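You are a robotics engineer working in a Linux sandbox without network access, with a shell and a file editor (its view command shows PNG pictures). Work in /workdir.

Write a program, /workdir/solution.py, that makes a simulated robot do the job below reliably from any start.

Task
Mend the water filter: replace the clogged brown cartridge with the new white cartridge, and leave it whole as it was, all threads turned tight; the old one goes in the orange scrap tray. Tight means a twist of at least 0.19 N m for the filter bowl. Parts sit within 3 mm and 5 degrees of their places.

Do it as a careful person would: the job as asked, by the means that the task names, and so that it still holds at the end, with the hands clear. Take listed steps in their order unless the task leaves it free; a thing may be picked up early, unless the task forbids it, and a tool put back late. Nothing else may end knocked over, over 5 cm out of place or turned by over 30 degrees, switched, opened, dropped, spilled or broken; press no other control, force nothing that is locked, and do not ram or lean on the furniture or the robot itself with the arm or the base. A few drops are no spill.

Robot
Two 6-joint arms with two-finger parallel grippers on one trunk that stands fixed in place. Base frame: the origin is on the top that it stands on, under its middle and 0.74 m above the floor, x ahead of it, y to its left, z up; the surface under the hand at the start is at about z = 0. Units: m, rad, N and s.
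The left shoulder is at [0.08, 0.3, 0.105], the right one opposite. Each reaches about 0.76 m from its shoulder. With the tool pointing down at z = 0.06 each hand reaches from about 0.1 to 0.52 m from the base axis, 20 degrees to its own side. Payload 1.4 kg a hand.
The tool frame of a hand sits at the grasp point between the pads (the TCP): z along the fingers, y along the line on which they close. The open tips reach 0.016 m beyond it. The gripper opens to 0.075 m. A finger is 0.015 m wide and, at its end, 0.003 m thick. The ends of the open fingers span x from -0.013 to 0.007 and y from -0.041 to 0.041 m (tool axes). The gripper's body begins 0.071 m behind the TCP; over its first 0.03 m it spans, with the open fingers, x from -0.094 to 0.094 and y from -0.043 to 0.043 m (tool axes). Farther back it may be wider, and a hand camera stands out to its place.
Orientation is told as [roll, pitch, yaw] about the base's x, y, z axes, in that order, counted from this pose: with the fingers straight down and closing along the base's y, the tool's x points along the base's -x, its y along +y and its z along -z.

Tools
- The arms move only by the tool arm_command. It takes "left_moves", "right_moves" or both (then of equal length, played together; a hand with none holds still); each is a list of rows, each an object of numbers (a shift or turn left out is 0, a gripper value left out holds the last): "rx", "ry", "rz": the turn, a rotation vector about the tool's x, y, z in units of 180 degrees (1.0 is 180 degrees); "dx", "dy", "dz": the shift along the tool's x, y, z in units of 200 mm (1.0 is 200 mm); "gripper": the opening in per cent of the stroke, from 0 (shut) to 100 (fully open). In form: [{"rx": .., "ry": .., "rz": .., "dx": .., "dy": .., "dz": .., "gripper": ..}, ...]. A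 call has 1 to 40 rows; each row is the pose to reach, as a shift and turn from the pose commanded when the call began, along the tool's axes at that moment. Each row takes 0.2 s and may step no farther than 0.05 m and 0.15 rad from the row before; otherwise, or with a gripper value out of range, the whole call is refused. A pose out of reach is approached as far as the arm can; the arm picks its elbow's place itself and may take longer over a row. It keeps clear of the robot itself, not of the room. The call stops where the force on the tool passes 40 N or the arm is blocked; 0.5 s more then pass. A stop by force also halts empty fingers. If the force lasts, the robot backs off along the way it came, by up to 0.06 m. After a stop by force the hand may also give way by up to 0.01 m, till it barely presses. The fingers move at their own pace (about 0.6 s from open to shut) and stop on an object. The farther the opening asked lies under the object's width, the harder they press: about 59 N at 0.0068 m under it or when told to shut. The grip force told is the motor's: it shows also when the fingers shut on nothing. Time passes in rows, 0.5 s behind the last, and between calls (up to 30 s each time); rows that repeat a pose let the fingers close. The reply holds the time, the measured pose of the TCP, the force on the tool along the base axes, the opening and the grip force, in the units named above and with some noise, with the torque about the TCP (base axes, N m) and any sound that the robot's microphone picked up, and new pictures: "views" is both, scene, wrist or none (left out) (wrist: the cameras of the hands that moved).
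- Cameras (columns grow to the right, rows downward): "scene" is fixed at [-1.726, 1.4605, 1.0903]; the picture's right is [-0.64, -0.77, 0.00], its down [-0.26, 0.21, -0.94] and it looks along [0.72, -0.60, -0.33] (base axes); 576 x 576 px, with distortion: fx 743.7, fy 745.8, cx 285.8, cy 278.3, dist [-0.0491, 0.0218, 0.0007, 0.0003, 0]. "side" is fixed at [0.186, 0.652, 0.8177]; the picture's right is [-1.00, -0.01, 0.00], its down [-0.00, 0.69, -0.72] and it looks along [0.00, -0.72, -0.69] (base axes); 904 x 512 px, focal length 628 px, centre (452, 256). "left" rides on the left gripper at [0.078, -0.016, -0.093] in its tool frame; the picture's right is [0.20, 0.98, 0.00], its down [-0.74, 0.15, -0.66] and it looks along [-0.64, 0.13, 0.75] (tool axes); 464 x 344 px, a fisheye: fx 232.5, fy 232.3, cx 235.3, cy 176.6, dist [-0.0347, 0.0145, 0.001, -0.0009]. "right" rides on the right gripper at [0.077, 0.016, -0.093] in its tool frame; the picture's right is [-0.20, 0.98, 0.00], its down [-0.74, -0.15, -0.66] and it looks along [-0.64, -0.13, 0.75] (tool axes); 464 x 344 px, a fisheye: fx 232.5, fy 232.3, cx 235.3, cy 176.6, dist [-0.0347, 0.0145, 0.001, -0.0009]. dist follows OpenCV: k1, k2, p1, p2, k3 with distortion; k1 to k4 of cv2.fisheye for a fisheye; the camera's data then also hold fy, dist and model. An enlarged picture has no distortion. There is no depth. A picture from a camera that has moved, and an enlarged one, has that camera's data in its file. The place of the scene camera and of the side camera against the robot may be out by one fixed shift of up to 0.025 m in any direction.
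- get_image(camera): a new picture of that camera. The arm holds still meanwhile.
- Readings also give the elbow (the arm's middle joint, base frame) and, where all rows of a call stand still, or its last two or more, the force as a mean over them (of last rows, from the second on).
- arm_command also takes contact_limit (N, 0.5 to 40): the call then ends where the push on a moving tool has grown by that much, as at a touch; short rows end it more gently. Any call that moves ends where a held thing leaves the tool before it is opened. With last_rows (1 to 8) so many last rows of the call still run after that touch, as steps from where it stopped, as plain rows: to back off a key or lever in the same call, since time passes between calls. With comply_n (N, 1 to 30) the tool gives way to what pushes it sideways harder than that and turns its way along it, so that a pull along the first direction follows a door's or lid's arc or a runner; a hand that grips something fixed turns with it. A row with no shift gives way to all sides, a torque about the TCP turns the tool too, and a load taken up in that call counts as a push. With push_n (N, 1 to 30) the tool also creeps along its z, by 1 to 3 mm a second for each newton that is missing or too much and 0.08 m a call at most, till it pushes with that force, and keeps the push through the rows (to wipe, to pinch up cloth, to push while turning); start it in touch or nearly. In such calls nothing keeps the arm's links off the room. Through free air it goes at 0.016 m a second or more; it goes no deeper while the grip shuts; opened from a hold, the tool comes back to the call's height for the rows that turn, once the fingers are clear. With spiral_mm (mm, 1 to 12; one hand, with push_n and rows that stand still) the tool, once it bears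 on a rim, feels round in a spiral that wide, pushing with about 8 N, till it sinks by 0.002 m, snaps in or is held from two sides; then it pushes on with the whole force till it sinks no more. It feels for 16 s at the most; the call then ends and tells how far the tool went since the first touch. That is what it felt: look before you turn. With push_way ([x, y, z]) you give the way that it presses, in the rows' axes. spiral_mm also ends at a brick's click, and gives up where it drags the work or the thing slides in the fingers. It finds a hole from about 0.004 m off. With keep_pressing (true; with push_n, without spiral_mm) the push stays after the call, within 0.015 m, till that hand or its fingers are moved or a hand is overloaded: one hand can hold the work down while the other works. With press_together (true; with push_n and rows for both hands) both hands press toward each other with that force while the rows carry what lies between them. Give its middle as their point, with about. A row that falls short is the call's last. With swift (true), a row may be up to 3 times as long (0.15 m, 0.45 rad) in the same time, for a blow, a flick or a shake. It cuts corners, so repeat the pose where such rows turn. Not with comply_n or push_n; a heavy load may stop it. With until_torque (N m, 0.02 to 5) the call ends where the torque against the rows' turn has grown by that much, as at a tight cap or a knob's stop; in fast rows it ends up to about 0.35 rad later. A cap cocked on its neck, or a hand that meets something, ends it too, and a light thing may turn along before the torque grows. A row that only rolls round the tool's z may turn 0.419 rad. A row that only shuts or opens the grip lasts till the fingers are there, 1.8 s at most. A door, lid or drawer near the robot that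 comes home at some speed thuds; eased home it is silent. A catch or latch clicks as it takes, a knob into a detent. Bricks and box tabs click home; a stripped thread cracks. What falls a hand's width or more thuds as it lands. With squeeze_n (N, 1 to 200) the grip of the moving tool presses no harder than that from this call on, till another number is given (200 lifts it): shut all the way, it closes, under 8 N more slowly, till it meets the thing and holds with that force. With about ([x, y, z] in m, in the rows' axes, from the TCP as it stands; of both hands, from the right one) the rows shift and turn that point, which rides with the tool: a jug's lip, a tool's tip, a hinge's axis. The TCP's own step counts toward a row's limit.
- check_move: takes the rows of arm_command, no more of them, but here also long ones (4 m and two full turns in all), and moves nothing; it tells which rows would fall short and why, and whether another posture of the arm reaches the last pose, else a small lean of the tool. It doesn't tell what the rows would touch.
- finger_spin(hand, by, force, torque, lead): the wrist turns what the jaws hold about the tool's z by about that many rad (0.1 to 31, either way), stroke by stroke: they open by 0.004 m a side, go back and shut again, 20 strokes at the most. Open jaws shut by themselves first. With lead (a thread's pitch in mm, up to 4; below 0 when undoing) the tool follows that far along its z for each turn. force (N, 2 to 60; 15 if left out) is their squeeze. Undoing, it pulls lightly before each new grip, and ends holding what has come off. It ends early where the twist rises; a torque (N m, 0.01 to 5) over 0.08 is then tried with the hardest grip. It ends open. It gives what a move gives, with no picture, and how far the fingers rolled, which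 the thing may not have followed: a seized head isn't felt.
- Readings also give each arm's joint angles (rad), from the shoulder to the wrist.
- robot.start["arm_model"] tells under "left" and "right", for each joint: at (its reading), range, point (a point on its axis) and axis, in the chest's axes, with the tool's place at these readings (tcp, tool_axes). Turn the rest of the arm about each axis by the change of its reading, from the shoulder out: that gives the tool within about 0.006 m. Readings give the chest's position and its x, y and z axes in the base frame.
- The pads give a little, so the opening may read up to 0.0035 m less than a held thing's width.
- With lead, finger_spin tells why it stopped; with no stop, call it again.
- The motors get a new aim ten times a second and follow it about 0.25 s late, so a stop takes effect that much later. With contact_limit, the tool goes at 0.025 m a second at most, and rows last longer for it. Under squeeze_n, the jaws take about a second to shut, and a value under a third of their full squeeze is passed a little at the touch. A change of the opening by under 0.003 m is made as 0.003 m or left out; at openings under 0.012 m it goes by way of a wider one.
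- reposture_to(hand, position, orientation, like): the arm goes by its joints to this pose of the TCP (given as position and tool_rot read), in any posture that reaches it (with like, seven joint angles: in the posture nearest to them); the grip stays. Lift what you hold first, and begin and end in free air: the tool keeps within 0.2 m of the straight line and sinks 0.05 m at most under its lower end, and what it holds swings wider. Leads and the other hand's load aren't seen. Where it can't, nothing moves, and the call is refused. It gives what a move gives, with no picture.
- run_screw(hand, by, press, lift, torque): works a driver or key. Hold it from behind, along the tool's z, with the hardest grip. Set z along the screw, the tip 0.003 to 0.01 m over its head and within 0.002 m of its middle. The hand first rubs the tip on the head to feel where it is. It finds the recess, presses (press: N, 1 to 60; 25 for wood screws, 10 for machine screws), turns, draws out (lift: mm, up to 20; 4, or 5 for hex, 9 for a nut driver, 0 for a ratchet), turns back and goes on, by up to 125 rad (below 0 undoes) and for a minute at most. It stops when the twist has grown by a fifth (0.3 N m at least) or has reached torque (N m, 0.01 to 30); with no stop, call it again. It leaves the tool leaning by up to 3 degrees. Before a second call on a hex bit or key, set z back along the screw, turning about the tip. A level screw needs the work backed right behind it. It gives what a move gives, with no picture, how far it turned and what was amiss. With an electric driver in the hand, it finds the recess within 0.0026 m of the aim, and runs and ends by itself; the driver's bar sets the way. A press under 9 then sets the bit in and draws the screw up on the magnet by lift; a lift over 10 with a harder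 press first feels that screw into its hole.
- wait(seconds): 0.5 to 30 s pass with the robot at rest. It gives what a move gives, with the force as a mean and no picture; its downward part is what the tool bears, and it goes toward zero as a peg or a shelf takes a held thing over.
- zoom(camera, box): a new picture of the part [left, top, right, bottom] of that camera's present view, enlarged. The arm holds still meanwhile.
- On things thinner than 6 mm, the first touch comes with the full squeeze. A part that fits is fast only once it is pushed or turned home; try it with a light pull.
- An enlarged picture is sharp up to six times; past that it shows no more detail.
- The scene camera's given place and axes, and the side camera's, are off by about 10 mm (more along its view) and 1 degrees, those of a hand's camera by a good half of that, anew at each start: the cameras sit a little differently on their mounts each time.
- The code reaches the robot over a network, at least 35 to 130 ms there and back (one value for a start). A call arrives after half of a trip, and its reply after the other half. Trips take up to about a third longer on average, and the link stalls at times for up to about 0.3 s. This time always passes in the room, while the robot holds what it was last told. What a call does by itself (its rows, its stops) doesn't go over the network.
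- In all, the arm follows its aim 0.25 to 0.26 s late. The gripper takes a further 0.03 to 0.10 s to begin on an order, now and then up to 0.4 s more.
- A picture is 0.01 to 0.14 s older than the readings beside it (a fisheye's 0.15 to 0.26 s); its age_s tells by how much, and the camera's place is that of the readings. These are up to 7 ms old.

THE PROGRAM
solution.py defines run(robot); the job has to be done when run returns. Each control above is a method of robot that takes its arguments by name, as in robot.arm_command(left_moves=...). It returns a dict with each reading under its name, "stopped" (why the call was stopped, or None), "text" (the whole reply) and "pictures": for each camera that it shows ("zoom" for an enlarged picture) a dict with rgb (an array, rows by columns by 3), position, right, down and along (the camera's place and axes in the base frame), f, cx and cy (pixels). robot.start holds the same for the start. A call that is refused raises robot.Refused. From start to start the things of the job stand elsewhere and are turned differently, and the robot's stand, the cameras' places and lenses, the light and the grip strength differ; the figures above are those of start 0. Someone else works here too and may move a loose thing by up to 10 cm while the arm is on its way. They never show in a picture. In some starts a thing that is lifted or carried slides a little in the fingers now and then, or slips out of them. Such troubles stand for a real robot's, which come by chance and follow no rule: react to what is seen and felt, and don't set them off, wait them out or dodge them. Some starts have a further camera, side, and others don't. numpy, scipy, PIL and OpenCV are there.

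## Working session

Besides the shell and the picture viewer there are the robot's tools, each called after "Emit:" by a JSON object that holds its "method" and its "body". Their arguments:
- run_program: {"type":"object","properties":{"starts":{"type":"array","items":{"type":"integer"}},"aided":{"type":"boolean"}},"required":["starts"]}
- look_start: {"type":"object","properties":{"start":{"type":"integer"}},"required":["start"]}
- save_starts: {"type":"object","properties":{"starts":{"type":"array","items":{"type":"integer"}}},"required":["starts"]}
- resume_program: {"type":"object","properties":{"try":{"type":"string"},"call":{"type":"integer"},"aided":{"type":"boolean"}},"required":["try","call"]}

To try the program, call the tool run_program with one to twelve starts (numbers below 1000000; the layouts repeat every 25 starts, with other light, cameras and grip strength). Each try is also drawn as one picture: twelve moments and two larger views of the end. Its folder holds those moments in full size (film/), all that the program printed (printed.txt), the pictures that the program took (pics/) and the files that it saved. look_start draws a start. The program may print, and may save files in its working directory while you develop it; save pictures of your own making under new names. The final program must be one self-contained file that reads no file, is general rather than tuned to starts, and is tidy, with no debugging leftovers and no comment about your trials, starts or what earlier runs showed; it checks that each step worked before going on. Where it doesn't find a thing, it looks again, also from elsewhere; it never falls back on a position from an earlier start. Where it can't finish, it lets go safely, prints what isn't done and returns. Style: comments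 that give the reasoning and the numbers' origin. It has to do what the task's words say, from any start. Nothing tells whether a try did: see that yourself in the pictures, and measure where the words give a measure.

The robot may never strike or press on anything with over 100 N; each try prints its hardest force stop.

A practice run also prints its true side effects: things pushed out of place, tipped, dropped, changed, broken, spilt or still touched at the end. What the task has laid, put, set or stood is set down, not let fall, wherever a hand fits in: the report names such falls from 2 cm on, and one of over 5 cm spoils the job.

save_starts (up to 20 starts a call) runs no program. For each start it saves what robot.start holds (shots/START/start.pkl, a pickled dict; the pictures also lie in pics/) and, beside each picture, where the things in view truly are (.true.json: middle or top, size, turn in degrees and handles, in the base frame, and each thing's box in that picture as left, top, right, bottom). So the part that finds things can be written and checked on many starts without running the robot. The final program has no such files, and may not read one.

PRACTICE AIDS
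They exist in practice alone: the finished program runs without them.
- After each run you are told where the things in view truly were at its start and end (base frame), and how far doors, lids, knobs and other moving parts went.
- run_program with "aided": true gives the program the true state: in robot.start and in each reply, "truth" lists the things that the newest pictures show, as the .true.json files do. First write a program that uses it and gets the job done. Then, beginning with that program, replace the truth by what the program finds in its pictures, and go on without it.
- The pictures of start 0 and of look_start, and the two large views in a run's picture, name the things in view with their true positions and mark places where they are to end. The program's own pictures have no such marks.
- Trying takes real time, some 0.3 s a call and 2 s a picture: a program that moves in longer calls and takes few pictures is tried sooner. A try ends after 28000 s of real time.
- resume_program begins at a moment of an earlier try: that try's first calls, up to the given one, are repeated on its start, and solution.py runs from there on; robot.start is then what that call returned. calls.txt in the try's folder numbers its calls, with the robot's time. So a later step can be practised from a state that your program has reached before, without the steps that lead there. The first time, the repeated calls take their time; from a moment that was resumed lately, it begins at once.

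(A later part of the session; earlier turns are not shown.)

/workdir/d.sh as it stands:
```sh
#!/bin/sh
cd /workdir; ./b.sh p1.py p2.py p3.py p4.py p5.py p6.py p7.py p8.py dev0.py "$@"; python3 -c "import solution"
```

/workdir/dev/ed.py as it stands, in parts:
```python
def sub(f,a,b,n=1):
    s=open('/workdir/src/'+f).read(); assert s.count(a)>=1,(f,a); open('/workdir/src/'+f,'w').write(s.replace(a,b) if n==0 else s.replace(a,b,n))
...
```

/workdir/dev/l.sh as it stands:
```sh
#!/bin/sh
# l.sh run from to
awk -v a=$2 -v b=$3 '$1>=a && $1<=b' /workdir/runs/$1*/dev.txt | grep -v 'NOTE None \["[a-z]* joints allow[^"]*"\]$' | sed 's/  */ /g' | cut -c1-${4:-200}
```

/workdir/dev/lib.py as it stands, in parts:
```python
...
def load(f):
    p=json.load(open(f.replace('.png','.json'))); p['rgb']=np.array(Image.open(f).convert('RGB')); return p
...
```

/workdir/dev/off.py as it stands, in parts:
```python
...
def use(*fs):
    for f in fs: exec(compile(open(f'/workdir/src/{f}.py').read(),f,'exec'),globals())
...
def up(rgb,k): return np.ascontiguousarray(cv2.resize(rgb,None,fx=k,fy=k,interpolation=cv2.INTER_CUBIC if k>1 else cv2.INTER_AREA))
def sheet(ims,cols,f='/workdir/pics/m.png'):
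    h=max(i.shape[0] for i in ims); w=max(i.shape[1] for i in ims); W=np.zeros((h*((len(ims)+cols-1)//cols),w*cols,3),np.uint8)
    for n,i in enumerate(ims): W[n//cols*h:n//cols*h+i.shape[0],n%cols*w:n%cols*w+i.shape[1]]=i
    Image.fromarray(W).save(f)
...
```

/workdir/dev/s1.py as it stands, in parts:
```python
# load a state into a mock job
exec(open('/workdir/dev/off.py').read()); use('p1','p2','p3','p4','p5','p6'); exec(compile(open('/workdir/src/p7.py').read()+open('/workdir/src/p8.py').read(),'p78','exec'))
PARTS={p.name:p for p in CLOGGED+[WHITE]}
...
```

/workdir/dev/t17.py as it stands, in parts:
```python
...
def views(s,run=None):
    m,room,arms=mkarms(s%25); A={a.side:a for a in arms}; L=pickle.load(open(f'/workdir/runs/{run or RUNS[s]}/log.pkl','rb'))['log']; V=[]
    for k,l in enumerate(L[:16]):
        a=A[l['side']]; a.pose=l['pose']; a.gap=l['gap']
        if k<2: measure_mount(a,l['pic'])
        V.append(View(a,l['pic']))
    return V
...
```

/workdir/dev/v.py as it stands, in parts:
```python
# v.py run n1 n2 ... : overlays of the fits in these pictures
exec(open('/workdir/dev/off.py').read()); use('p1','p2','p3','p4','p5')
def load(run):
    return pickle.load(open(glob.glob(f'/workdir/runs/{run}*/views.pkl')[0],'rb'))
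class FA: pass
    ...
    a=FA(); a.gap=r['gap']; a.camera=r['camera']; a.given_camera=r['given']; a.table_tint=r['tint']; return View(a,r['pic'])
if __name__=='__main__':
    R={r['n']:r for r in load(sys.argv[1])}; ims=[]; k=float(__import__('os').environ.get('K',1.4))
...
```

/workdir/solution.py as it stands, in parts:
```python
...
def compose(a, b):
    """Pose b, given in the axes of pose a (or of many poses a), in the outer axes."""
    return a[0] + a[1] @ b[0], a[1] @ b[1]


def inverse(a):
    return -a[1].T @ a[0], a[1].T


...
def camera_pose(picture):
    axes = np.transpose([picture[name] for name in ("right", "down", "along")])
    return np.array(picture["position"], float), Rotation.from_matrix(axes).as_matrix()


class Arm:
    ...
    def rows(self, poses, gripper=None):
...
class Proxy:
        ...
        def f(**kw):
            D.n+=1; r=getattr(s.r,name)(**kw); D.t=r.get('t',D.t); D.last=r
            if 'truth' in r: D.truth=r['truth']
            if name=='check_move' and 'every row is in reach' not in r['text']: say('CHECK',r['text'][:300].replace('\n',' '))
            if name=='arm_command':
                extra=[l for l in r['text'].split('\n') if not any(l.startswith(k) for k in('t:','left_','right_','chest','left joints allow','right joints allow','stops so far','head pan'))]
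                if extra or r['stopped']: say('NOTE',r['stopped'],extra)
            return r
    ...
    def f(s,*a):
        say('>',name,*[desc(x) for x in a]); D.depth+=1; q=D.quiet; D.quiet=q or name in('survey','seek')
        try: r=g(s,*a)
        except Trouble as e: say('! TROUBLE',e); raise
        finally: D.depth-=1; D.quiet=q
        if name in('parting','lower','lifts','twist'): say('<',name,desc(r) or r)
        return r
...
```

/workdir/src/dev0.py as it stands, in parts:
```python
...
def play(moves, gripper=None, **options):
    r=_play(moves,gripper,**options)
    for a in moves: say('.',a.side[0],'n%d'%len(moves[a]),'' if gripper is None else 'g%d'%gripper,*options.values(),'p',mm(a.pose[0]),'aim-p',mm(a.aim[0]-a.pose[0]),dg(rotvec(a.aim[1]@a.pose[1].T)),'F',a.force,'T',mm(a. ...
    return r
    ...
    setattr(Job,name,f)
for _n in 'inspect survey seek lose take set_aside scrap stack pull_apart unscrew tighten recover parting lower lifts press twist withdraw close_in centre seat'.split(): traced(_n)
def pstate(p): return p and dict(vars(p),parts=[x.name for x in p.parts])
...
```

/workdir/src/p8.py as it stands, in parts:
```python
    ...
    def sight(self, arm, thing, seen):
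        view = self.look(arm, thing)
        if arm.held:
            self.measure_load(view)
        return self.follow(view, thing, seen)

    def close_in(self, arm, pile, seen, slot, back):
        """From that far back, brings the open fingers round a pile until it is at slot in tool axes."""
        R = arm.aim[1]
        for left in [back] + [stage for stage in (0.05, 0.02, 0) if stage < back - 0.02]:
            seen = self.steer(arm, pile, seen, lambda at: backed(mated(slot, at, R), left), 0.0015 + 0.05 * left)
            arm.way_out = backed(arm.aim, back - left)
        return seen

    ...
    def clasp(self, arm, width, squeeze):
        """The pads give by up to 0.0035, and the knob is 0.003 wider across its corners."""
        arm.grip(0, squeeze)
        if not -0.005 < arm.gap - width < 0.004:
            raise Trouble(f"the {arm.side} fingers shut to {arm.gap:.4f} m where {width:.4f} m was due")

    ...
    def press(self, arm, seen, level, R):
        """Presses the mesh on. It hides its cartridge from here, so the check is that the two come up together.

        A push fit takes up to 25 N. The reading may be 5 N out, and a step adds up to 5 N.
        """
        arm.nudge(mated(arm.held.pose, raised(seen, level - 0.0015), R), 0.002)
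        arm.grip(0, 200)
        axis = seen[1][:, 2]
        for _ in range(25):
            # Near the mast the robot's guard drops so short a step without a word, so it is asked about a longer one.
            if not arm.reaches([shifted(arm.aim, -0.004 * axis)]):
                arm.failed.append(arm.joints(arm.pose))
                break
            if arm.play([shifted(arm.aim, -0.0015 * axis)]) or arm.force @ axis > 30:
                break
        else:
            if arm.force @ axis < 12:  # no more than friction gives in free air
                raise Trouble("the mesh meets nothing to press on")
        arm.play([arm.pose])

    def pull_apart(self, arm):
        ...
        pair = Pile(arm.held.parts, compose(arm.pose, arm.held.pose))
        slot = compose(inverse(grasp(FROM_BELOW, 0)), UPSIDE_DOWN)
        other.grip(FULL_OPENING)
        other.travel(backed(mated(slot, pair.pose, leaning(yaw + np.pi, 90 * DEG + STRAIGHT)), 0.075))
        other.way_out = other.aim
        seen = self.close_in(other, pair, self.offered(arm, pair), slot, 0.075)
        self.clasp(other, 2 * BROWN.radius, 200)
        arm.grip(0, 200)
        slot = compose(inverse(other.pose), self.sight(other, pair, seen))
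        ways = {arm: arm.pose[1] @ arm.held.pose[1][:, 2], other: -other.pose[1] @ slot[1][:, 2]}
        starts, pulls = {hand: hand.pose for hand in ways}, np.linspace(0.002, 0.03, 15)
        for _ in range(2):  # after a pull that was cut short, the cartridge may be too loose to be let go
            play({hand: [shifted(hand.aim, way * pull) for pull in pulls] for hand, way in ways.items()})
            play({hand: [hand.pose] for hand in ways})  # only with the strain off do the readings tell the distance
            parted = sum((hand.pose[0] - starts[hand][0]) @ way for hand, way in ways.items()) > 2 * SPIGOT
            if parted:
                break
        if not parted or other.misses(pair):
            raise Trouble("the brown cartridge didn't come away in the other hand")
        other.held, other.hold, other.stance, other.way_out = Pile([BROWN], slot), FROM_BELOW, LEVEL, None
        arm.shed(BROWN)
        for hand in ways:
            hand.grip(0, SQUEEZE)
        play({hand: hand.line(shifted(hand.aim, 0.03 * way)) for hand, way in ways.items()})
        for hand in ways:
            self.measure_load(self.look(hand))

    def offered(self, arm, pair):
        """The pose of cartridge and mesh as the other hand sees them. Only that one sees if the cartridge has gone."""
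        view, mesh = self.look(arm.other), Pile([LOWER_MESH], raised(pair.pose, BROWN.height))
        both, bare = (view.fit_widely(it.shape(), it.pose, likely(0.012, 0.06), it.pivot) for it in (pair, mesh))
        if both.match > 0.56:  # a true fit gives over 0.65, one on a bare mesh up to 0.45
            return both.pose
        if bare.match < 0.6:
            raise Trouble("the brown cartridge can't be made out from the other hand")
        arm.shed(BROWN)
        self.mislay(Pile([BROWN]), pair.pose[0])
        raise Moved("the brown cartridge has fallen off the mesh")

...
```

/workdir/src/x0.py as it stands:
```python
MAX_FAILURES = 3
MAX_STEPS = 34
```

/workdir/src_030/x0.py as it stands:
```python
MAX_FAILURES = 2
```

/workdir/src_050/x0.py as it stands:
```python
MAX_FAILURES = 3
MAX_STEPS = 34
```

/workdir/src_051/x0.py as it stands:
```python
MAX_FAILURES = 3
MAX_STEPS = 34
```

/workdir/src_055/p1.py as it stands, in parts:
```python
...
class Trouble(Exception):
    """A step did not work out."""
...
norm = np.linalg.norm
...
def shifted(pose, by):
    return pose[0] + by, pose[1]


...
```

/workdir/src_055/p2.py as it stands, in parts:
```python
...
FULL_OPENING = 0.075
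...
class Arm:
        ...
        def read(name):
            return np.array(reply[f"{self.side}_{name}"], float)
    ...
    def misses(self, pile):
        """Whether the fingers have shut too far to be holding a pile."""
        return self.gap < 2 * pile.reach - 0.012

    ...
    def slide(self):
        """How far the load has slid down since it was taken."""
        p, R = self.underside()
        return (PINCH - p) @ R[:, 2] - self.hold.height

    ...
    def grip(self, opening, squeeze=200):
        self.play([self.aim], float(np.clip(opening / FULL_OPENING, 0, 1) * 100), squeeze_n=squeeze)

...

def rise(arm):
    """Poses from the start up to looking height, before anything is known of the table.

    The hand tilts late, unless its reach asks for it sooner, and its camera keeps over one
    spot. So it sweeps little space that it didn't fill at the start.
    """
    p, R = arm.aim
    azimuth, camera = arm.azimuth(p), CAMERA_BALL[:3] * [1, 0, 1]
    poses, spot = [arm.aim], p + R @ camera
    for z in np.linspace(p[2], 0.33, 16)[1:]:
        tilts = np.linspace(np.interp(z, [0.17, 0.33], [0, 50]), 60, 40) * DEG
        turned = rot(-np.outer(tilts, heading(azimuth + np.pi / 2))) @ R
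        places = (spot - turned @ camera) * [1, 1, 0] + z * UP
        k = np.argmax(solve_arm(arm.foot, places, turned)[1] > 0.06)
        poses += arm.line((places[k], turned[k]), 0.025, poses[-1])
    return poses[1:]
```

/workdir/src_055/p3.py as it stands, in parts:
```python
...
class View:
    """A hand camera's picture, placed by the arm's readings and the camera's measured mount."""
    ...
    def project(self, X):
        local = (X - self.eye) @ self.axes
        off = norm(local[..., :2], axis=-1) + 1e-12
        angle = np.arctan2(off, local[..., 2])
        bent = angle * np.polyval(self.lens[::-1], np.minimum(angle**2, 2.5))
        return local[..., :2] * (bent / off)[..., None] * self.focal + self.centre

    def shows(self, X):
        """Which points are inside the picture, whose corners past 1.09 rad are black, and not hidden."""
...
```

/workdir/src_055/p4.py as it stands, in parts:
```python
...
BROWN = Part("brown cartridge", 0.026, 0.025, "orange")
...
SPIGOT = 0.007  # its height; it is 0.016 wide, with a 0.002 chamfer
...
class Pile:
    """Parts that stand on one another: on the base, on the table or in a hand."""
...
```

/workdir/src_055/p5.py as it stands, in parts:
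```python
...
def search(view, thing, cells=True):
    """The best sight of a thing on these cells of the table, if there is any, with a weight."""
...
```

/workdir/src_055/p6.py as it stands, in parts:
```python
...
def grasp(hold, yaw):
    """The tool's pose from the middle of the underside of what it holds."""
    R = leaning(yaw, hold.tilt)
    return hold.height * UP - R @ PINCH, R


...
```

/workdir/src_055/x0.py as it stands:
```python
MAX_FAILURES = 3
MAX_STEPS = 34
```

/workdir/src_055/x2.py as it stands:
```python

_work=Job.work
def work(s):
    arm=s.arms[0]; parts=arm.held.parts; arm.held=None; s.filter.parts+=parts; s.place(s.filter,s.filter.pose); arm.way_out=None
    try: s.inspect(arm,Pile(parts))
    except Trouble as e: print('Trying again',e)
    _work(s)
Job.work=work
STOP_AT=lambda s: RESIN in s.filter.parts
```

```bash
cd /workdir && cat > dev/q30.py <<'EOF'
# slides of loads in the hand: per state file, arm.slide()
import glob,pickle,re,numpy as np,sys
sys.path.insert(0,'/workdir')
PINCH=np.array([0.0015,0,0.01]); n=0
for d in sorted(glob.glob('/workdir/runs/0[3-9]*')):
    if d[14:17]<'035' or not glob.glob(d+'/dev.txt'): continue
    n+=1; L=[re.sub(' +',' ',l) for l in open(d+'/dev.txt')]; out=[]; held=None; step=''
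    for i,l in enumerate(L):
        if 'STEP' in l: step=' '.join(L[i+1].split()[2:5]) if i+1<len(L) else ''; held=re.findall(r"\] (\[.*\])",l)[0]
        if 'left the tool' in l and 'NOTE' in l: out.append('%s OUT %s %s'%(l.split()[0],step,held))
        m=re.search(r'fit (\S+) L(\S+) at .* moved \[(\S+) (\S+) (\S+)\].*<- fit$',l)
        if m and float(m[1])>0.62 and float(m[2])<0.62:
            v=np.array([float(m[k]) for k in(3,4,5)])
            if np.linalg.norm(v)>4.5 and (not out or out[-1].split()[0]!=l.split()[0]): out.append('%s %.0f %s %s'%(l.split()[0],np.linalg.norm(v),step,held))
    if out: print(d[14:],' | '.join(out)[:420])
print(n)
EOF
python3 dev/q30.py | sed "s/None/-/g; s/'//g"
```

```text
035_start136 328 OUT > set_aside left [whi, -]
035_start142 251 6 > take filter [-, -]
036_start152 170 5 > take filter [-, -] | 172 5 > take filter [-, -]
036_start156 297 5 > pull_apart left [bro+low, -]
036_start162 321 6 > pull_apart left [bro+low, -]
036_start164 473 5 > pull_apart left [bro+low, -]
036_start168 346 5 > pull_apart left [bro+low, -]
036_start171 354 OUT > set_aside left [whi, -]
041_start184 402 OUT > take filter [-, -] | 543 OUT > take white [-, -]
041_start194 508 OUT > stack left [whi+low, -]
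041_start197 445 5 > pull_apart left [bro+low, -] | 450 10 > scrap right [low, bro]
041_start199 353 5 > pull_apart left [bro+low, -]
042_start200 650 16 > stack left [bow, -]
042_start202 300 10 > scrap left [bro, low]
042_start206 303 11 > scrap right [low, bro]
042_start208 380 6 > take white [-, -]
042_start217 426 5 > scrap right [low, bro]
042_start218 290 5 > set_aside left [bow, -] | 430 6 > pull_apart left [bro+low, -]
047_start225 376 12 > set_aside right [-, whi]
047_start231 208 6 > set_aside left [bow, -] | 309 6 > pull_apart left [bro+low, -] | 388 5 > stack left [whi+low, -] | 410 6 > stack left [whi+low, -]
050_start238 695 6 > stack right [-, bow] | 794 OUT > stack right [-, bow]
050_start240 385 5 > pull_apart left [bro+low, -]
050_start241 527 5 > pull_apart left [bro+low, -]
050_start244 458 5 > scrap right [low, bro]
050_start245 271 7 > take filter [-, -] | 275 8 > take filter [-, -] | 279 8 > take filter [-, -] | 283 8 > take filter [-, -] | 581 9 > stack right [-, bow] | 583 9 > stack right [-, bow]
050_start247 411 10 > scrap right [low, bro]
051_start238 538 OUT  -
052_start250 535 OUT > stack right [-, whi+low]
052_start251 490 5 > stack right [-, whi+low]
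052_start255 442 5 > stack left [low, -]
052_start257 301 5 > set_aside left [bow, -]
052_start258 342 5 > pull_apart left [bro+low, -] | 367 9 > stack left [low, -]
054_start261 336 6 > pull_apart left [bro+low, -]
054_start262 305 6 > pull_apart left [bro+low, -]
054_start263 435 6 > pull_apart left [bro+low, -]
054_start264 637 OUT > stack left [bow, -]
054_start265 392 9 > pull_apart left [bro+low, -]
055_start270 431 5 > stack left [low, -]
055_start271 444 5 > pull_apart left [bro+low, -]
055_start274 415 5 > take white [-, -]
055_start278 416 OUT > take filter [-, -] | 461 6 > pull_apart left [bro+low, -]
056_start270 431 5 > stack left [low, -]
058_start270 431 5 > stack left [low, -]
059_start281 184 5 > take filter [-, -] | 199 OUT > set_aside left [bow, -] | 520 11 > stack left [bow, -]
059_start282 271 13 > take filter [-, -] | 304 12 > set_aside left [bow, -] | 330 OUT > set_aside left [res+upp+car+str, -]
059_start284 438 5 > stack left [low, -]
059_start285 221 5 > set_aside right [-, bow] | 325 8 > pull_apart left [bro+low, -]
059_start286 337 7 > pull_apart left [bro+low, -]
059_start288 476 5 > pull_apart left [bro+low, -]
059_start289 603 OUT > pull_apart left [bro+low, -]
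059_start290 406 5 > pull_apart left [bro+low, -]
059_start291 513 5 > pull_apart left [bro+low, -]
059_start292 445 8 > take filter [-, -] | 448 10 > pull_apart left [bro+low, -] | 470 OUT > pull_apart left [bro+low, -]
111
```

```bash
cd /workdir && cat > dev/q31.py <<'EOF'
# slide of the pair as measured at the meeting pose, and after the pull
import glob,pickle,re,numpy as np,sys
sys.path.insert(0,'/workdir')
from scipy.spatial.transform import Rotation
import solution as S
PINCH=S.PINCH; rows=[]
for d in sorted(glob.glob('/workdir/runs/0[4-9]*')):
    if d[14:17]<'041' or not glob.glob(d+'/views.pkl'): continue
    L=[re.sub(' +',' ',l) for l in open(d+'/dev.txt')]
    calls=[int(l.split()[0]) for l in L if '> pull_apart' in l]
    if not calls: continue
    V=pickle.load(open(d+'/views.pkl','rb')); c=calls[0]
    side=next(l for l in L if '> pull_apart' in l).split()[-1]
    vs=[v for v in V if v['n']>c and v['side']==side][:2]; out=[]
    for v,h in zip(vs,(0.033,0.008)):
        tool=S.compose(S.camera_pose(v['pic']),S.inverse(v['given']))
        near,wide=v['fits'][:2]; f=wide if wide[3]>near[3]+.06 else near
        p,R=S.compose(S.inverse(tool),f[2]); out+=[((PINCH-p)@R[:,2]-h)*1000,np.degrees(np.arctan2(R[0,2],-R[2,2]))+10,f[3]]
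    rows.append((d[14:],out))
for n,o in sorted(rows,key=lambda r:r[1][0]): print(n,' '.join('%6.2f'%x for x in o))
EOF
./d.sh x0.py; python3 dev/q31.py > /tmp/q31.txt; wc -l /tmp/q31.txt; head -8 /tmp/q31.txt; echo ...; awk 'NR%8==0' /tmp/q31.txt; echo ...; tail -14 /tmp/q31.txt; echo; sort -k5,5n /tmp/q31.txt | tail -8
```

```text
0 /tmp/q31.txt
...
...
Traceback (most recent call last):
  File "/workdir/dev/q31.py", line 17, in <module>
    near,wide=v['fits'][:2]; f=wide if wide[3]>near[3]+.06 else near
    ^^^^^^^^^
ValueError: not enough values to unpack (expected 2, got 0)
```

```bash
cd /workdir && sed -i "s/if v\['n'\]>c and v\['side'\]==side\]/if v['n']>c and v['side']==side and len(v['fits'])>1]/" dev/q31.py; python3 dev/q31.py > /tmp/q31.txt; wc -l /tmp/q31.txt; head -6 /tmp/q31.txt; echo ...; awk 'NR%8==0' /tmp/q31.txt; echo ...; tail -14 /tmp/q31.txt; echo; sort -k5,5n /tmp/q31.txt | tail -10
```

```text
60 /tmp/q31.txt
050_start239  -2.24   0.15   0.82  -2.24  -0.08   0.84
047_start225  -1.90  -0.65   0.82  -1.73  -1.02   0.89
052_start260  -1.70   0.10   0.76  -1.61  -0.02   0.81
052_start256  -1.65  -0.37   0.85  -1.31  -0.37   0.90
055_start272  -1.49  -0.05   0.64  -1.25  -0.44   0.78
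054_start266  -1.40   0.34   0.81  -1.10   0.09   0.84
...
052_start250  -0.95  -0.45   0.79  -0.95  -0.82   0.85
055_start280  -0.69   0.12   0.77  -0.56  -0.19   0.87
055_start279  -0.10  -0.37   0.68   0.34  -0.50   0.86
055_start278   0.34   0.33   0.80   0.56  -0.37   0.82
052_start255   0.86   0.08   0.73   0.77  -0.26   0.83
050_start247   1.08  -0.50   0.84   1.30  -0.71   0.84
055_start267   2.07   0.91   0.70   2.13   0.25   0.81
...
052_start258   1.04   0.35   0.79   1.03   0.02   0.76
050_start247   1.08  -0.50   0.84   1.30  -0.71   0.84
050_start241   1.35   0.18   0.75   1.49  -0.49   0.85
050_start238   1.57   0.08   0.77   1.54  -0.56   0.79
054_start263   1.63   2.50   0.75   1.45   1.58   0.84
059_start288   1.70  -0.38   0.75   1.73  -0.70   0.83
054_start276   1.77   0.24   0.83   1.69  -0.16   0.81
055_start274   1.80   1.16   0.80   0.83   0.14   0.83
054_start326   1.83   1.12   0.79   1.27   0.59   0.85
055_start267   2.07   0.91   0.70   2.13   0.25   0.81
054_start262   2.28   0.67   0.83   2.02   0.35   0.85
055_start271   2.38   1.03   0.80   2.40   0.52   0.86
052_start257   2.71  -0.68   0.81   2.75  -0.93   0.80
059_start292   9.27   0.74   0.80   8.32   0.63   0.20

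050_start241   1.35   0.18   0.75   1.49  -0.49   0.85
050_start238   1.57   0.08   0.77   1.54  -0.56   0.79
054_start276   1.77   0.24   0.83   1.69  -0.16   0.81
059_start288   1.70  -0.38   0.75   1.73  -0.70   0.83
054_start262   2.28   0.67   0.83   2.02   0.35   0.85
055_start267   2.07   0.91   0.70   2.13   0.25   0.81
055_start271   2.38   1.03   0.80   2.40   0.52   0.86
052_start257   2.71  -0.68   0.81   2.75  -0.93   0.80
059_start292   9.27   0.74   0.80   8.32   0.63   0.20
052_start251   0.96   0.67   0.84  25.25   0.10   0.68
```

```bash
cd /workdir && python3 - <<'EOF'
exec(open('dev/ed.py').read())
s=open('src/p8.py').read()
a=s.index("        arm.grip(0, 200)\n        slot = compose(inverse(other.pose), self.sight(other, pair, seen))")
b=s.index("        other.held, other.hold, other.stance, other.way_out = Pile([BROWN], slot)")
s=s[:a]+'''        slot = compose(inverse(other.pose), self.sight(other, pair, seen))
        ways = {arm: arm.pose[1] @ arm.held.pose[1][:, 2], other: -other.pose[1] @ slot[1][:, 2]}
        gripped, pulled = other.pose[0], 0.0
        for _ in range(3):  # after a pull that was cut short, the cartridge may be too loose to be let go
            if arm.misses(pair) or arm.slide() > 0.004:  # the tips reach only 0.009 onto the mesh
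                self.regrip(arm, pair, shifted(pair.pose, other.pose[0] - gripped))
                pulled = 0.0
            arm.grip(0, 200)
            pulled += pull(ways)
            parted = pulled > 2 * SPIGOT and not arm.misses(pair)
            if parted:
                break
        if not parted or other.misses(pair):
            raise Trouble("the brown cartridge didn't come away in the other hand")
'''+s[b:]
s=s.replace('''    def offered(self, arm, pair):''','''    def regrip(self, arm, pair, seen):
        """Takes the mesh anew, while the other hand holds the cartridge."""
        arm.grip(FULL_OPENING)
        arm.held = None
        seen = self.close_in(arm, pair, self.sight(arm, pair, seen), inverse(grasp(arm.hold, 0)), 0)
        self.clasp(arm, 2 * pair.reach, 200)
        arm.held, arm.way_out = Pile(pair.parts, compose(inverse(arm.pose), self.sight(arm, pair, seen))), None

    def offered(self, arm, pair):''')
open('src/p8.py','w').write(s)
sub('p2.py','''def rise(arm):''','''def pull(ways):
    """Each arm pulls its own way. Returns how far they have drawn apart."""
    starts = {arm: arm.pose[0] for arm in ways}
    play({arm: [shifted(arm.aim, way * by) for by in np.linspace(0.002, 0.03, 15)] for arm, way in ways.items()})
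    play({arm: [arm.pose] for arm in ways})  # only with the strain off do the readings tell the distance
    return sum((arm.pose[0] - starts[arm]) @ way for arm, way in ways.items())


def rise(arm):''')
sub('dev0.py',"'inspect survey","'regrip inspect survey")
EOF
awk 'length>120' src/p?.py; printf 'MAX_FAILURES = 3\nSTOP_AT=lambda s: s.pile_of(WHITE) and LOWER_MESH in s.pile_of(WHITE).parts\n' > src/x2.py; ./d.sh x2.py; echo /workdir/runs/059_start292/state_445.pkl > resume.txt
```

```text
(no output)
```

Emit:
{"method": "resume_program", "body": {"try": "059_start292", "call": 445, "aided": true}}

```text
start 292: the program ran to its end; ended at 657 s after 97 calls; force stops 0; side effects: none; picture: runs/060_start292/film.png
truly, at the start (base frame, m): white cartridge middle [0.018, -0.152, 0.016], turned 46.0 degrees; mesh screen middle [0.165, -0.07, 0.076], turned -90.0 degrees; resin cartridge middle [0.165, -0.07, 0.093], turned -90.0 degrees; mesh screen middle [0.165, -0.07, 0.111], turned -90.0 degrees; carbon cartridge middle [0.165, -0.07, 0.128], turned -90.0 degrees; top strainer middle [0.165, -0.07, 0.146], turned -90.0 degrees; filter bowl middle [0.165, -0.07, 0.107], turned -90.0 degrees; clogged brown cartridge middle [0.165, -0.07, 0.058], turned -90.0 degrees; orange scrap tray top [0.287, -0.374, 0.004], turned -82.0 degrees; orange scrap tray middle [0.287, -0.374, 0.014], turned -82.0 degrees; filter leaflet middle [0.4, -0.07, 0.133], turned -86.0 degrees
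truly, at the end (base frame, m): white cartridge middle [0.244, 0.469, 0.016], turned 143.0 degrees; mesh screen middle [0.244, 0.468, 0.034], turned 34.0 degrees; resin cartridge middle [0.433, 0.331, 0.016], turned -61.0 degrees; mesh screen middle [0.433, 0.331, 0.034], turned -61.0 degrees; carbon cartridge middle [0.434, 0.33, 0.051], turned -59.0 degrees; top strainer middle [0.434, 0.33, 0.069], turned -59.0 degrees; filter bowl middle [0.289, 0.275, 0.073], turned 25.0 degrees; clogged brown cartridge middle [0.288, -0.371, 0.02], turned 37.0 degrees; orange scrap tray top [0.287, -0.374, 0.004], turned -82.0 degrees; orange scrap tray middle [0.287, -0.374, 0.014], turned -82.0 degrees
```

```bash
cd /workdir; sh dev/l.sh 060_start292 460 492 200 | sed 's/LOOK \(.\) .*\(brow([^)]*)\).*/LOOK \1 \2/'
```

```text
 460 586.2 LOOK r brow(159 -8 334 t87)
 460 586.2 fit 0.64 L0.42 at [159.6 -23.9 341.3] moved [-0.0 -1.0 0.2] lean [1.9 57.1] <- follow
 461 587.7 . r n4 p [158.6 -22.0 340.4] aim-p [2.3 -0.6 3.1] [0.6 -1.1 -0.4] F [ 0.9 -0.5 -0.2] T [-80.0 80.0 40.0] gap 75.0 Y25/73
 462 587.7 LOOK r brow(159 -8 334 t87)
 462 587.7 fit 0.66 L0.42 at [159.3 -23.7 342.4] moved [-0.3 0.2 1.1] lean [2.0 57.1] <- follow
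 463 588.8 . r n2 p [159.7 -23.0 342.7] aim-p [-0.8 -0.9 2.7] [0.5 -1.4 0.4] F [-0.7 -0.7 -1.4] T [-30.0 80.0 -30.0] gap 75.0 Y25/73
 464 588.8 LOOK r brow(159 -8 334 t87)
 464 588.8 fit 0.64 L0.42 at [159.7 -24.2 342.1] moved [0.4 -0.5 -0.3] lean [2.0 57.1] <- follow
 465 590.4 . r n1 g0 200 p [158.4 -22.6 343.1] aim-p [0.5 -1.3 2.3] [0.4 -1.2 0.1] F [ 0.6 -0.5 -0.2] T [-70.0 70.0 -30.0] gap 50.5 Y25/73
 466 590.4 LOOK r brow(159 -8 335 t87)
 466 590.4 fit 0.62 L0.33 at [159.4 -24.2 342.3] moved [-0.4 0.0 0.2] lean [2.0 57.1] <- follow
 466 590.4 > regrip left brown cartridge 
 467 591.5 . l n1 g100 200 p [161.1 25.0 346.8] aim-p [-1.5 2.6 2.3] [-0.2 0.3 -0.3] F [-0.1 -1.7 1.7] T [20.0 40.0 50.0] gap 74.7 Y25/73
 468 591.5 LOOK l brow(159 -8 335 t87)
 468 591.5 fit 0.72 L0.37 at [163.1 -28.1 345.5] moved [0.4 -0.0 -0.1] lean [-0.5 57.3] <- follow
 468 591.5 > close_in left brown cartridge 
 469 592.8 . l n3 p [160.8 14.5 345.5] aim-p [2.6 -0.3 -0.2] [-0.5 0.3 0.1] F [1.4 0.8 1.4] T [40.0 70.0 -60.0] gap 74.7 Y25/73
 470 592.8 LOOK l brow(159 -8 335 t87)
 470 592.8 fit 0.74 L0.37 at [162.4 -29.3 345.9] moved [-0.6 -1.2 0.4] lean [-0.5 57.3] <- follow
 471 594.3 . l n1 g0 200 p [162.5 14.5 345.1] aim-p [0.9 -0.3 0.2] [-0.5 0.2 -0.1] F [-1.3 -0.6 0.4] T [130.0 30.0 40.0] gap 53.2 Y25/73
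 472 594.3 LOOK l brow(160 -8 335 t87)
 472 594.3 fit 0.67 L0.31 at [163.7 -28.2 346.4] moved [1.2 1.2 0.5] lean [-0.5 57.3] <- follow
 473 595.2 . l n1 g0 200 p [162.5 14.4 345.2] aim-p [0.9 -0.2 0.1] [-0.5 0.2 0.0] F [-1.4 -0.1 1.3] T [150.0 0.0 40.0] gap 53.2 Y25/73
 474 598.8 . l n15 p [164.0 44.8 349.7] aim-p [-0.8 -0.6 -4.3] [0.6 1.4 -0.8] F [-1.3 -1. 1.3] T [-60.0 -100.0 40.0] gap 53.2 Y25/73
 474 598.8 . r n15 p [158.4 -54.4 347.3] aim-p [-0.6 0.6 -4.0] [-0.5 0.6 0.8] F [0.2 1.4 1.2] T [50.0 -50.0 -70.0] gap 50.5 Y25/73
 475 599.5 . l n1 p [162.1 45.5 350.7] aim-p [1.9 -0.7 -1.0] [0.1 0.3 0.3] F [ 1.5 2.3 -3.1] T [-20.0 10.0 -70.0] gap 53.2 Y25/73
 475 599.5 . r n1 p [157.9 -54.4 348.7] aim-p [0.5 0.0 -1.4] [0.0 0.1 -0.0] F [ 0.1 -0.5 -2.6] T [30.0 -30.0 -30.0] gap 50.5 Y25/73
 476 600.4 . l n1 g0 30 p [161.8 45.7 350.7] aim-p [2.2 -0.9 -1.0] [0.1 0.5 0.2] F [ 1. 0.7 -2.3] T [-40.0 30.0 -40.0] gap 53.5 Y25/73
 477 601.7 . r n1 g0 30 p [155.6 -54.5 349.9] aim-p [2.8 0.1 -2.6] [-0.2 0.1 -0.2] F [ 2.1 -1.3 -0.4] T [20.0 -70.0 60.0] gap 50.8 Y25/73
 478 602.6 . l n2 p [166.9 74.7 350.2] aim-p [-3.2 0.1 -0.5] [-0.2 0.8 -1.7] F [-0.4 -1.4 1.4] T [60.0 20.0 40.0] gap 53.5 Y25/73
 478 602.6 . r n2 p [163.2 -84.4 345.8] aim-p [-5.9 0.1 -0.6] [0.1 -0.3 2.0] F [0.1 1.1 2.6] T [-30.0 20.0 -80.0] gap 50.8 Y25/73
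 479 602.6 LOOK l brow(162 -72 343 t85)
 479 602.6 fit 0.83 L0.22 at [168.2 57.4 351.2] moved [-0.1 0.4 -0.1] lean [-2.6 57.2] <- fit
 479 602.6 fit 0.82 L0.21 at [168.1 57.9 350.8] moved [-0.2 0.9 -0.5] lean [-2.5 57.2] <- fit
 480 602.6 LOOK r brow(160 -72 343 t85)
 480 602.6 fit 0.68 L0.16 at [161.4 -85.6 346.3] moved [-0.6 0.5 1.9] lean [3.6 57.0] <- fit
 480 602.6 fit 0.78 L0.17 at [161.6 -84.0 346.5] moved [-0.4 2.1 2.1] lean [3.6 56.5] <- fit
 480 602.6 > recover
 480 602.6 STEP ['bas', 'bow', 'res+upp+car+str', 'whi'] ['low', 'bro']
 480 602.6 > scrap right 0.4560
 482 608.2 . l n23 p [320.3 449.4 334.2] aim-p [-0.5 0.6 -4.2] [0.5 1.3 -0.0] F [-1.1 -1.3 -5. ] T [10.0 -90.0 -20.0] gap 53.5 Y25/73
 484 615.0 . r n29 p [294.4 -381.8 90.0] aim-p [1.5 0.6 -2.3] [0.4 0.4 1.1] F [-0.3 0.4 1.3] T [-80.0 -20.0 -40.0] gap 50.8 Y25/73
 485 615.0 LOOK r brow(292 -381 76 t175)
 485 615.0 fit 0.84 L0.17 at [295.7 -381.5 89.3] moved [-0.1 0.2 0.1] lean [0.4 -0.7] <- fit
 485 615.0 fit 0.83 L0.17 at [295.8 -381.6 89.3] moved [-0.1 0.1 0.1] lean [0.3 -0.6] <- fit
 485 615.0 fit 0.91 L0.33 at [293.4 -373.9 -6.2] moved [-3.9 7.2 -6.2] lean [-1.2 -0.2] <- fit_widely
 486 616.3 . r n3 p [286.8 -373.2 80.9] aim-p [5.8 -0.3 0.3] [0.1 -1.3 0.7] F [ 3. -1. 0.6] T [-30.0 40.0 -60.0] gap 50.8 Y25/73
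 487 616.3 LOOK r brow(285 -373 66 t176)
 487 616.3 fit 0.84 L0.17 at [288.6 -373.2 80.0] moved [-0.0 0.1 -0.0] lean [0.7 0.1] <- fit
 487 616.3 fit 0.86 L0.17 at [288.6 -373.2 80.0] moved [0.0 0.1 -0.0] lean [0.7 0.1] <- fit
 487 616.3 fit 0.88 L0.31 at [294.7 -373.6 -5.1] moved [1.4 0.3 1.1] lean [-1.4 -0.2] <- follow
 488 617.8 . r n4 p [289.5 -372.5 54.3] aim-p [5.6 -0.8 -2.2] [0.2 -0.7 0.8] F [-0.8 0.2 1. ] T [10.0 50.0 -40.0] gap 50.8 Y25/73
 489 617.8 LOOK r brow(288 -372 40 t176)
 489 617.8 fit 0.87 L0.17 at [291.1 -372.2 53.6] moved [-0.2 0.0 0.2] lean [1.2 0.0] <- fit
 489 617.8 fit 0.87 L0.17 at [291.0 -372.2 53.7] moved [-0.3 0.0 0.3] lean [1.0 -0.1] <- fit
 489 617.8 fit 0.87 L0.31 at [293.9 -374.0 -4.0] moved [-0.8 -0.4 1.1] lean [-1.6 -0.2] <- follow
 489 617.8 > lower right 0.0350
 490 618.8 . r n1 p [290.0 -372.6 52.4] aim-p [5.1 -0.7 -2.8] [0.2 -0.7 0.8] F [-2.1 -0.2 1.7] T [-60.0 10.0 -20.0] gap 50.8 Y25/73
 491 619.5 . r n1 p [290.4 -372.6 48.5] aim-p [4.7 -0.7 -1.4] [0.2 -0.8 0.8] F [-1. 0.1 1.2] T [-50.0 40.0 -30.0] gap 50.8 Y25/73
 492 620.3 . r n1 p [290.7 -373.3 46.3] aim-p [4.4 0.0 -1.7] [0.3 -0.7 0.7] F [ 0.5 -0.4 1.1] T [-10.0 70.0 -50.0] gap 50.8 Y25/73
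```

```bash
cd /workdir && cat dev/v.py; cat > dev/q32.py <<'EOF'
# crops round a true place in the views of a run:  run from to x y z
exec(open('/workdir/dev/off.py').read()); use('p1','p2','p3','p4','p5')
class A: pass
def mkview(r):
    a=A(); a.given_camera=r['given']; a.camera=r['camera']; a.gap=r['gap']; a.table_tint=r['tint']; a.side=r['side']; return View(a,r['pic'])
if __name__=='__main__':
    V=pickle.load(open(glob.glob('/workdir/runs/'+sys.argv[1]+'*/views.pkl')[0],'rb')); X=np.array(list(map(float,sys.argv[4:7]))); ims=[]
    for r in V:
        if int(sys.argv[2])<=r['n']<=int(sys.argv[3]):
            v=mkview(r)
            if v.shows(X[None])[0]:
                u=np.rint(v.project(X)).astype(int)+70; im=np.pad(v.rgb,((70,70),(70,70),(0,0)))[u[1]-70:u[1]+70,u[0]-70:u[0]+70]; im=up(im,2)
                cv2.putText(im,'%d%s'%(r['n'],r['side'][0]),(2,14),0,.5,(255,255,0)); ims.append(im)
    sheet(ims[:20],5)
EOF
python3 dev/q32.py 059_start282 333 667 .362 .111 .027; cp pics/m.png pics/a.png; grep -n "LOOK\|seek" runs/054_start264/dev.txt | tail -5 | cut -c1-250; python3 - <<'EOF'
import pickle
V=pickle.load(open('/workdir/runs/054_start264/views.pkl','rb'))
for r in V:
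    if r['n']>637 and r['n']<700: print(r['n'],[(t['centre'],t['tilt'],t['yaw']) for t in r['truth'] or [] if 'bowl' in t['name']])
print(r['truth'][0])
EOF
```

```text
# v.py run n1 n2 ... : overlays of the fits in these pictures
exec(open('/workdir/dev/off.py').read()); use('p1','p2','p3','p4','p5')
def load(run):
    return pickle.load(open(glob.glob(f'/workdir/runs/{run}*/views.pkl')[0],'rb'))
class FA: pass
def mkview(r):
    a=FA(); a.gap=r['gap']; a.camera=r['camera']; a.given_camera=r['given']; a.table_tint=r['tint']; return View(a,r['pic'])
if __name__=='__main__':
    R={r['n']:r for r in load(sys.argv[1])}; ims=[]; k=float(__import__('os').environ.get('K',1.4))
    for n in sys.argv[2:]:
        n,_,w=n.partition(':'); r=R[min(R,key=lambda m:abs(m-int(n)))]; v=mkview(r); im=up(v.rgb,k); F=r['fits']
        if w: F=[F[int(i)] for i in w.split(',') if i!='x']
        for i,f in enumerate(F):
            v.screens=[(Shape(**s),p) for s,p in f[5]]; dots(im,v.outline(Shape(**f[0]),f[2],np.zeros(3),.003)[0],k,[(255,255,0),(255,0,255),(0,255,255),(255,0,0)][i%4],10)
        cv2.putText(im,'%d %s'%(r['n'],' '.join('%.2f'%f[3] for f in F)),(5,20),0,.6,(0,255,0),2); ims.append(im)
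    sheet(ims,3 if len(ims)>4 else 2)
975: 629  768.2    LOOK l tray(83 -521 14 t0) brow(86 -521 20 t180) whit(166 -170 58 t0) bowl(269 169 73 t0 y-49) mesh(166 -170 76 t0) resi(166 -171 93 t0) mesh(166 -171 111 t0) carb(167 -171 128 t0) top (167 -171 146 t0)
978: 631  769.8    LOOK l tray(83 -521 14 t0) brow(86 -521 20 t180) whit(166 -170 58 t0) bowl(269 169 73 t0 y-50) mesh(166 -170 76 t0) resi(166 -171 93 t0) mesh(166 -171 111 t0) carb(167 -171 128 t0) top (167 -171 146 t0)
981: 633  771.2   LOOK l tray(83 -521 14 t0) brow(86 -521 20 t180) whit(166 -170 58 t0) bowl(269 169 73 t0 y-49) mesh(166 -170 76 t0) resi(166 -171 93 t0) mesh(166 -171 111 t0) carb(167 -171 128 t0) top (167 -171 146 t0)
984: 635  774.5   LOOK l tray(83 -521 14 t0) brow(86 -521 20 t180) whit(166 -170 58 t0) mesh(166 -170 76 t0) resi(166 -171 93 t0) mesh(166 -171 111 t0) bowl(266 170 115 t1 y-49) carb(167 -171 128 t0) top (167 -171 146 t0)
1001: 640  780.3  > seek bowl
643 [([0.203, 0.188, 0.034], 90, -139.0)]
646 [([0.203, 0.188, 0.034], 90, -139.0)]
649 [([0.203, 0.188, 0.034], 90, -139.0)]
652 [([0.203, 0.188, 0.034], 90, -139.0)]
655 [([0.203, 0.188, 0.034], 90, -139.0)]
658 [([0.203, 0.188, 0.034], 90, -139.0)]
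663 [([0.203, 0.188, 0.034], 90, -139.0)]
666 [([0.203, 0.188, 0.034], 90, -139.0)]
669 [([0.203, 0.188, 0.034], 90, -139.0)]
672 [([0.203, 0.188, 0.034], 90, -139.0)]
675 [([0.203, 0.188, 0.034], 90, -139.0)]
678 [([0.203, 0.188, 0.034], 90, -139.0)]
683 [([0.203, 0.188, 0.034], 90, -139.0)]
686 [([0.203, 0.188, 0.034], 90, -139.0)]
689 [([0.203, 0.188, 0.034], 90, -139.0)]
692 [([0.203, 0.188, 0.034], 90, -139.0)]
695 [([0.203, 0.188, 0.034], 90, -139.0)]
698 [([0.203, 0.188, 0.034], 90, -139.0)]
{'name': 'white cartridge', 'centre': [0.166, -0.17, 0.058], 'size': [0.052, 0.052, 0.032], 'yaw': 168.0, 'tilt': 0, 'foot_top_z': [0.042, 0.074]}
```

View /workdir/pics/a.png

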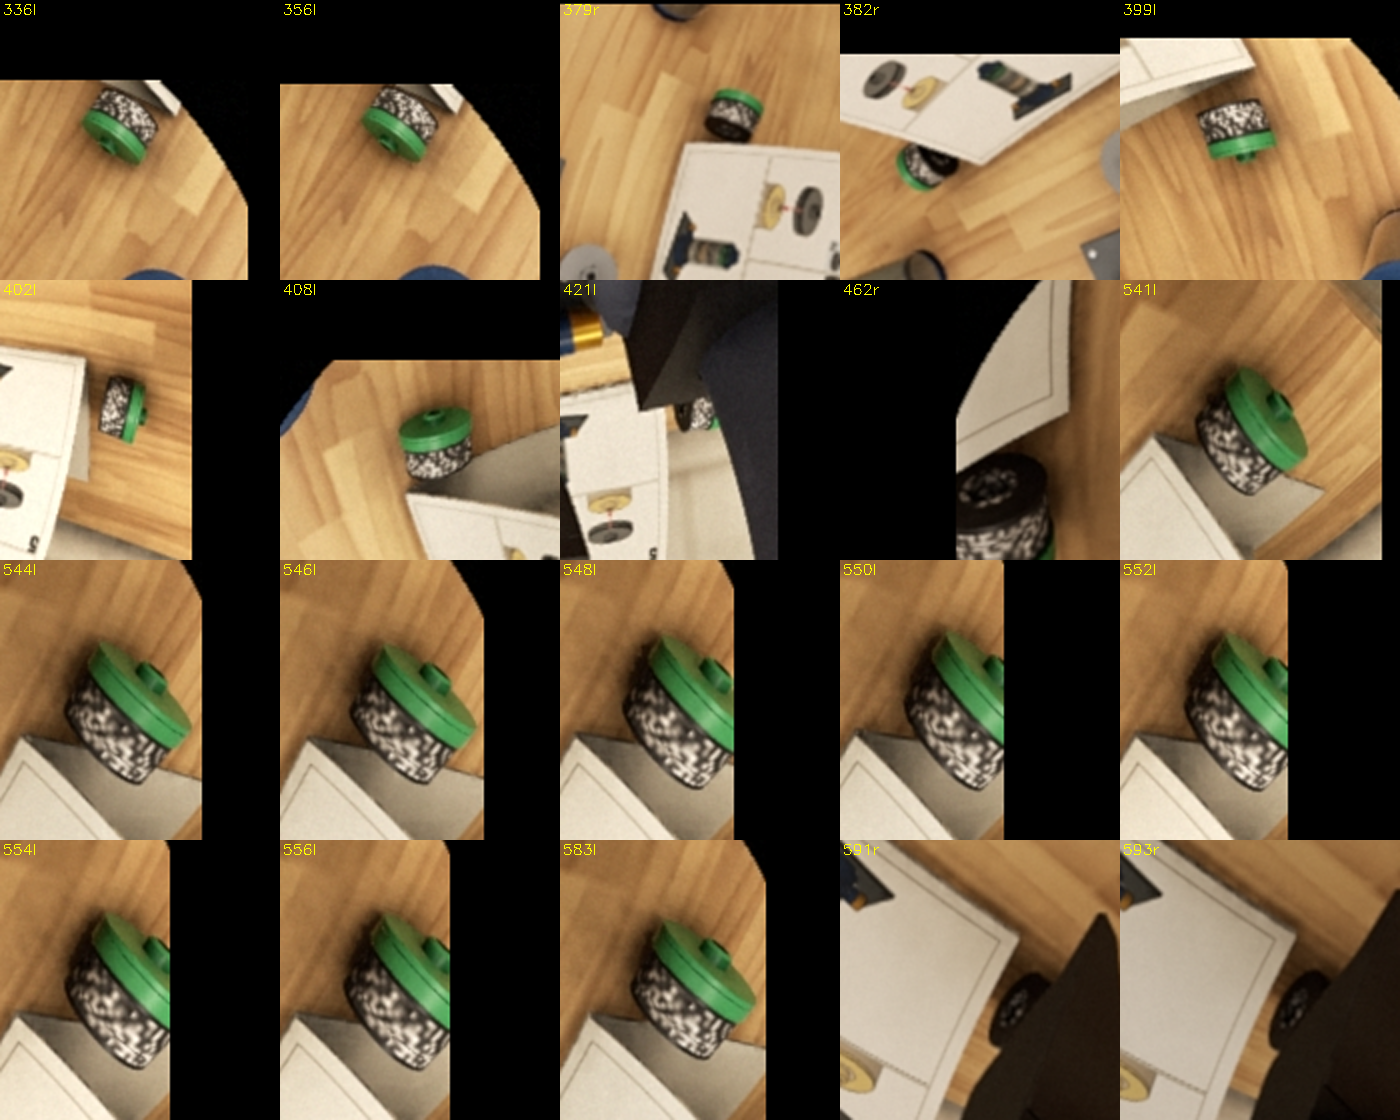

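```bash
cd /workdir && python3 dev/q32.py 054_start264 640 740 .203 .188 .034; python3 - <<'EOF'
from PIL import Image
im=Image.open('/workdir/pics/m.png'); print(im.size); im.crop((0,0,1400,min(560,im.size[1]))).save('/workdir/pics/a.png')
EOF
```

```text
(1400, 280)
```

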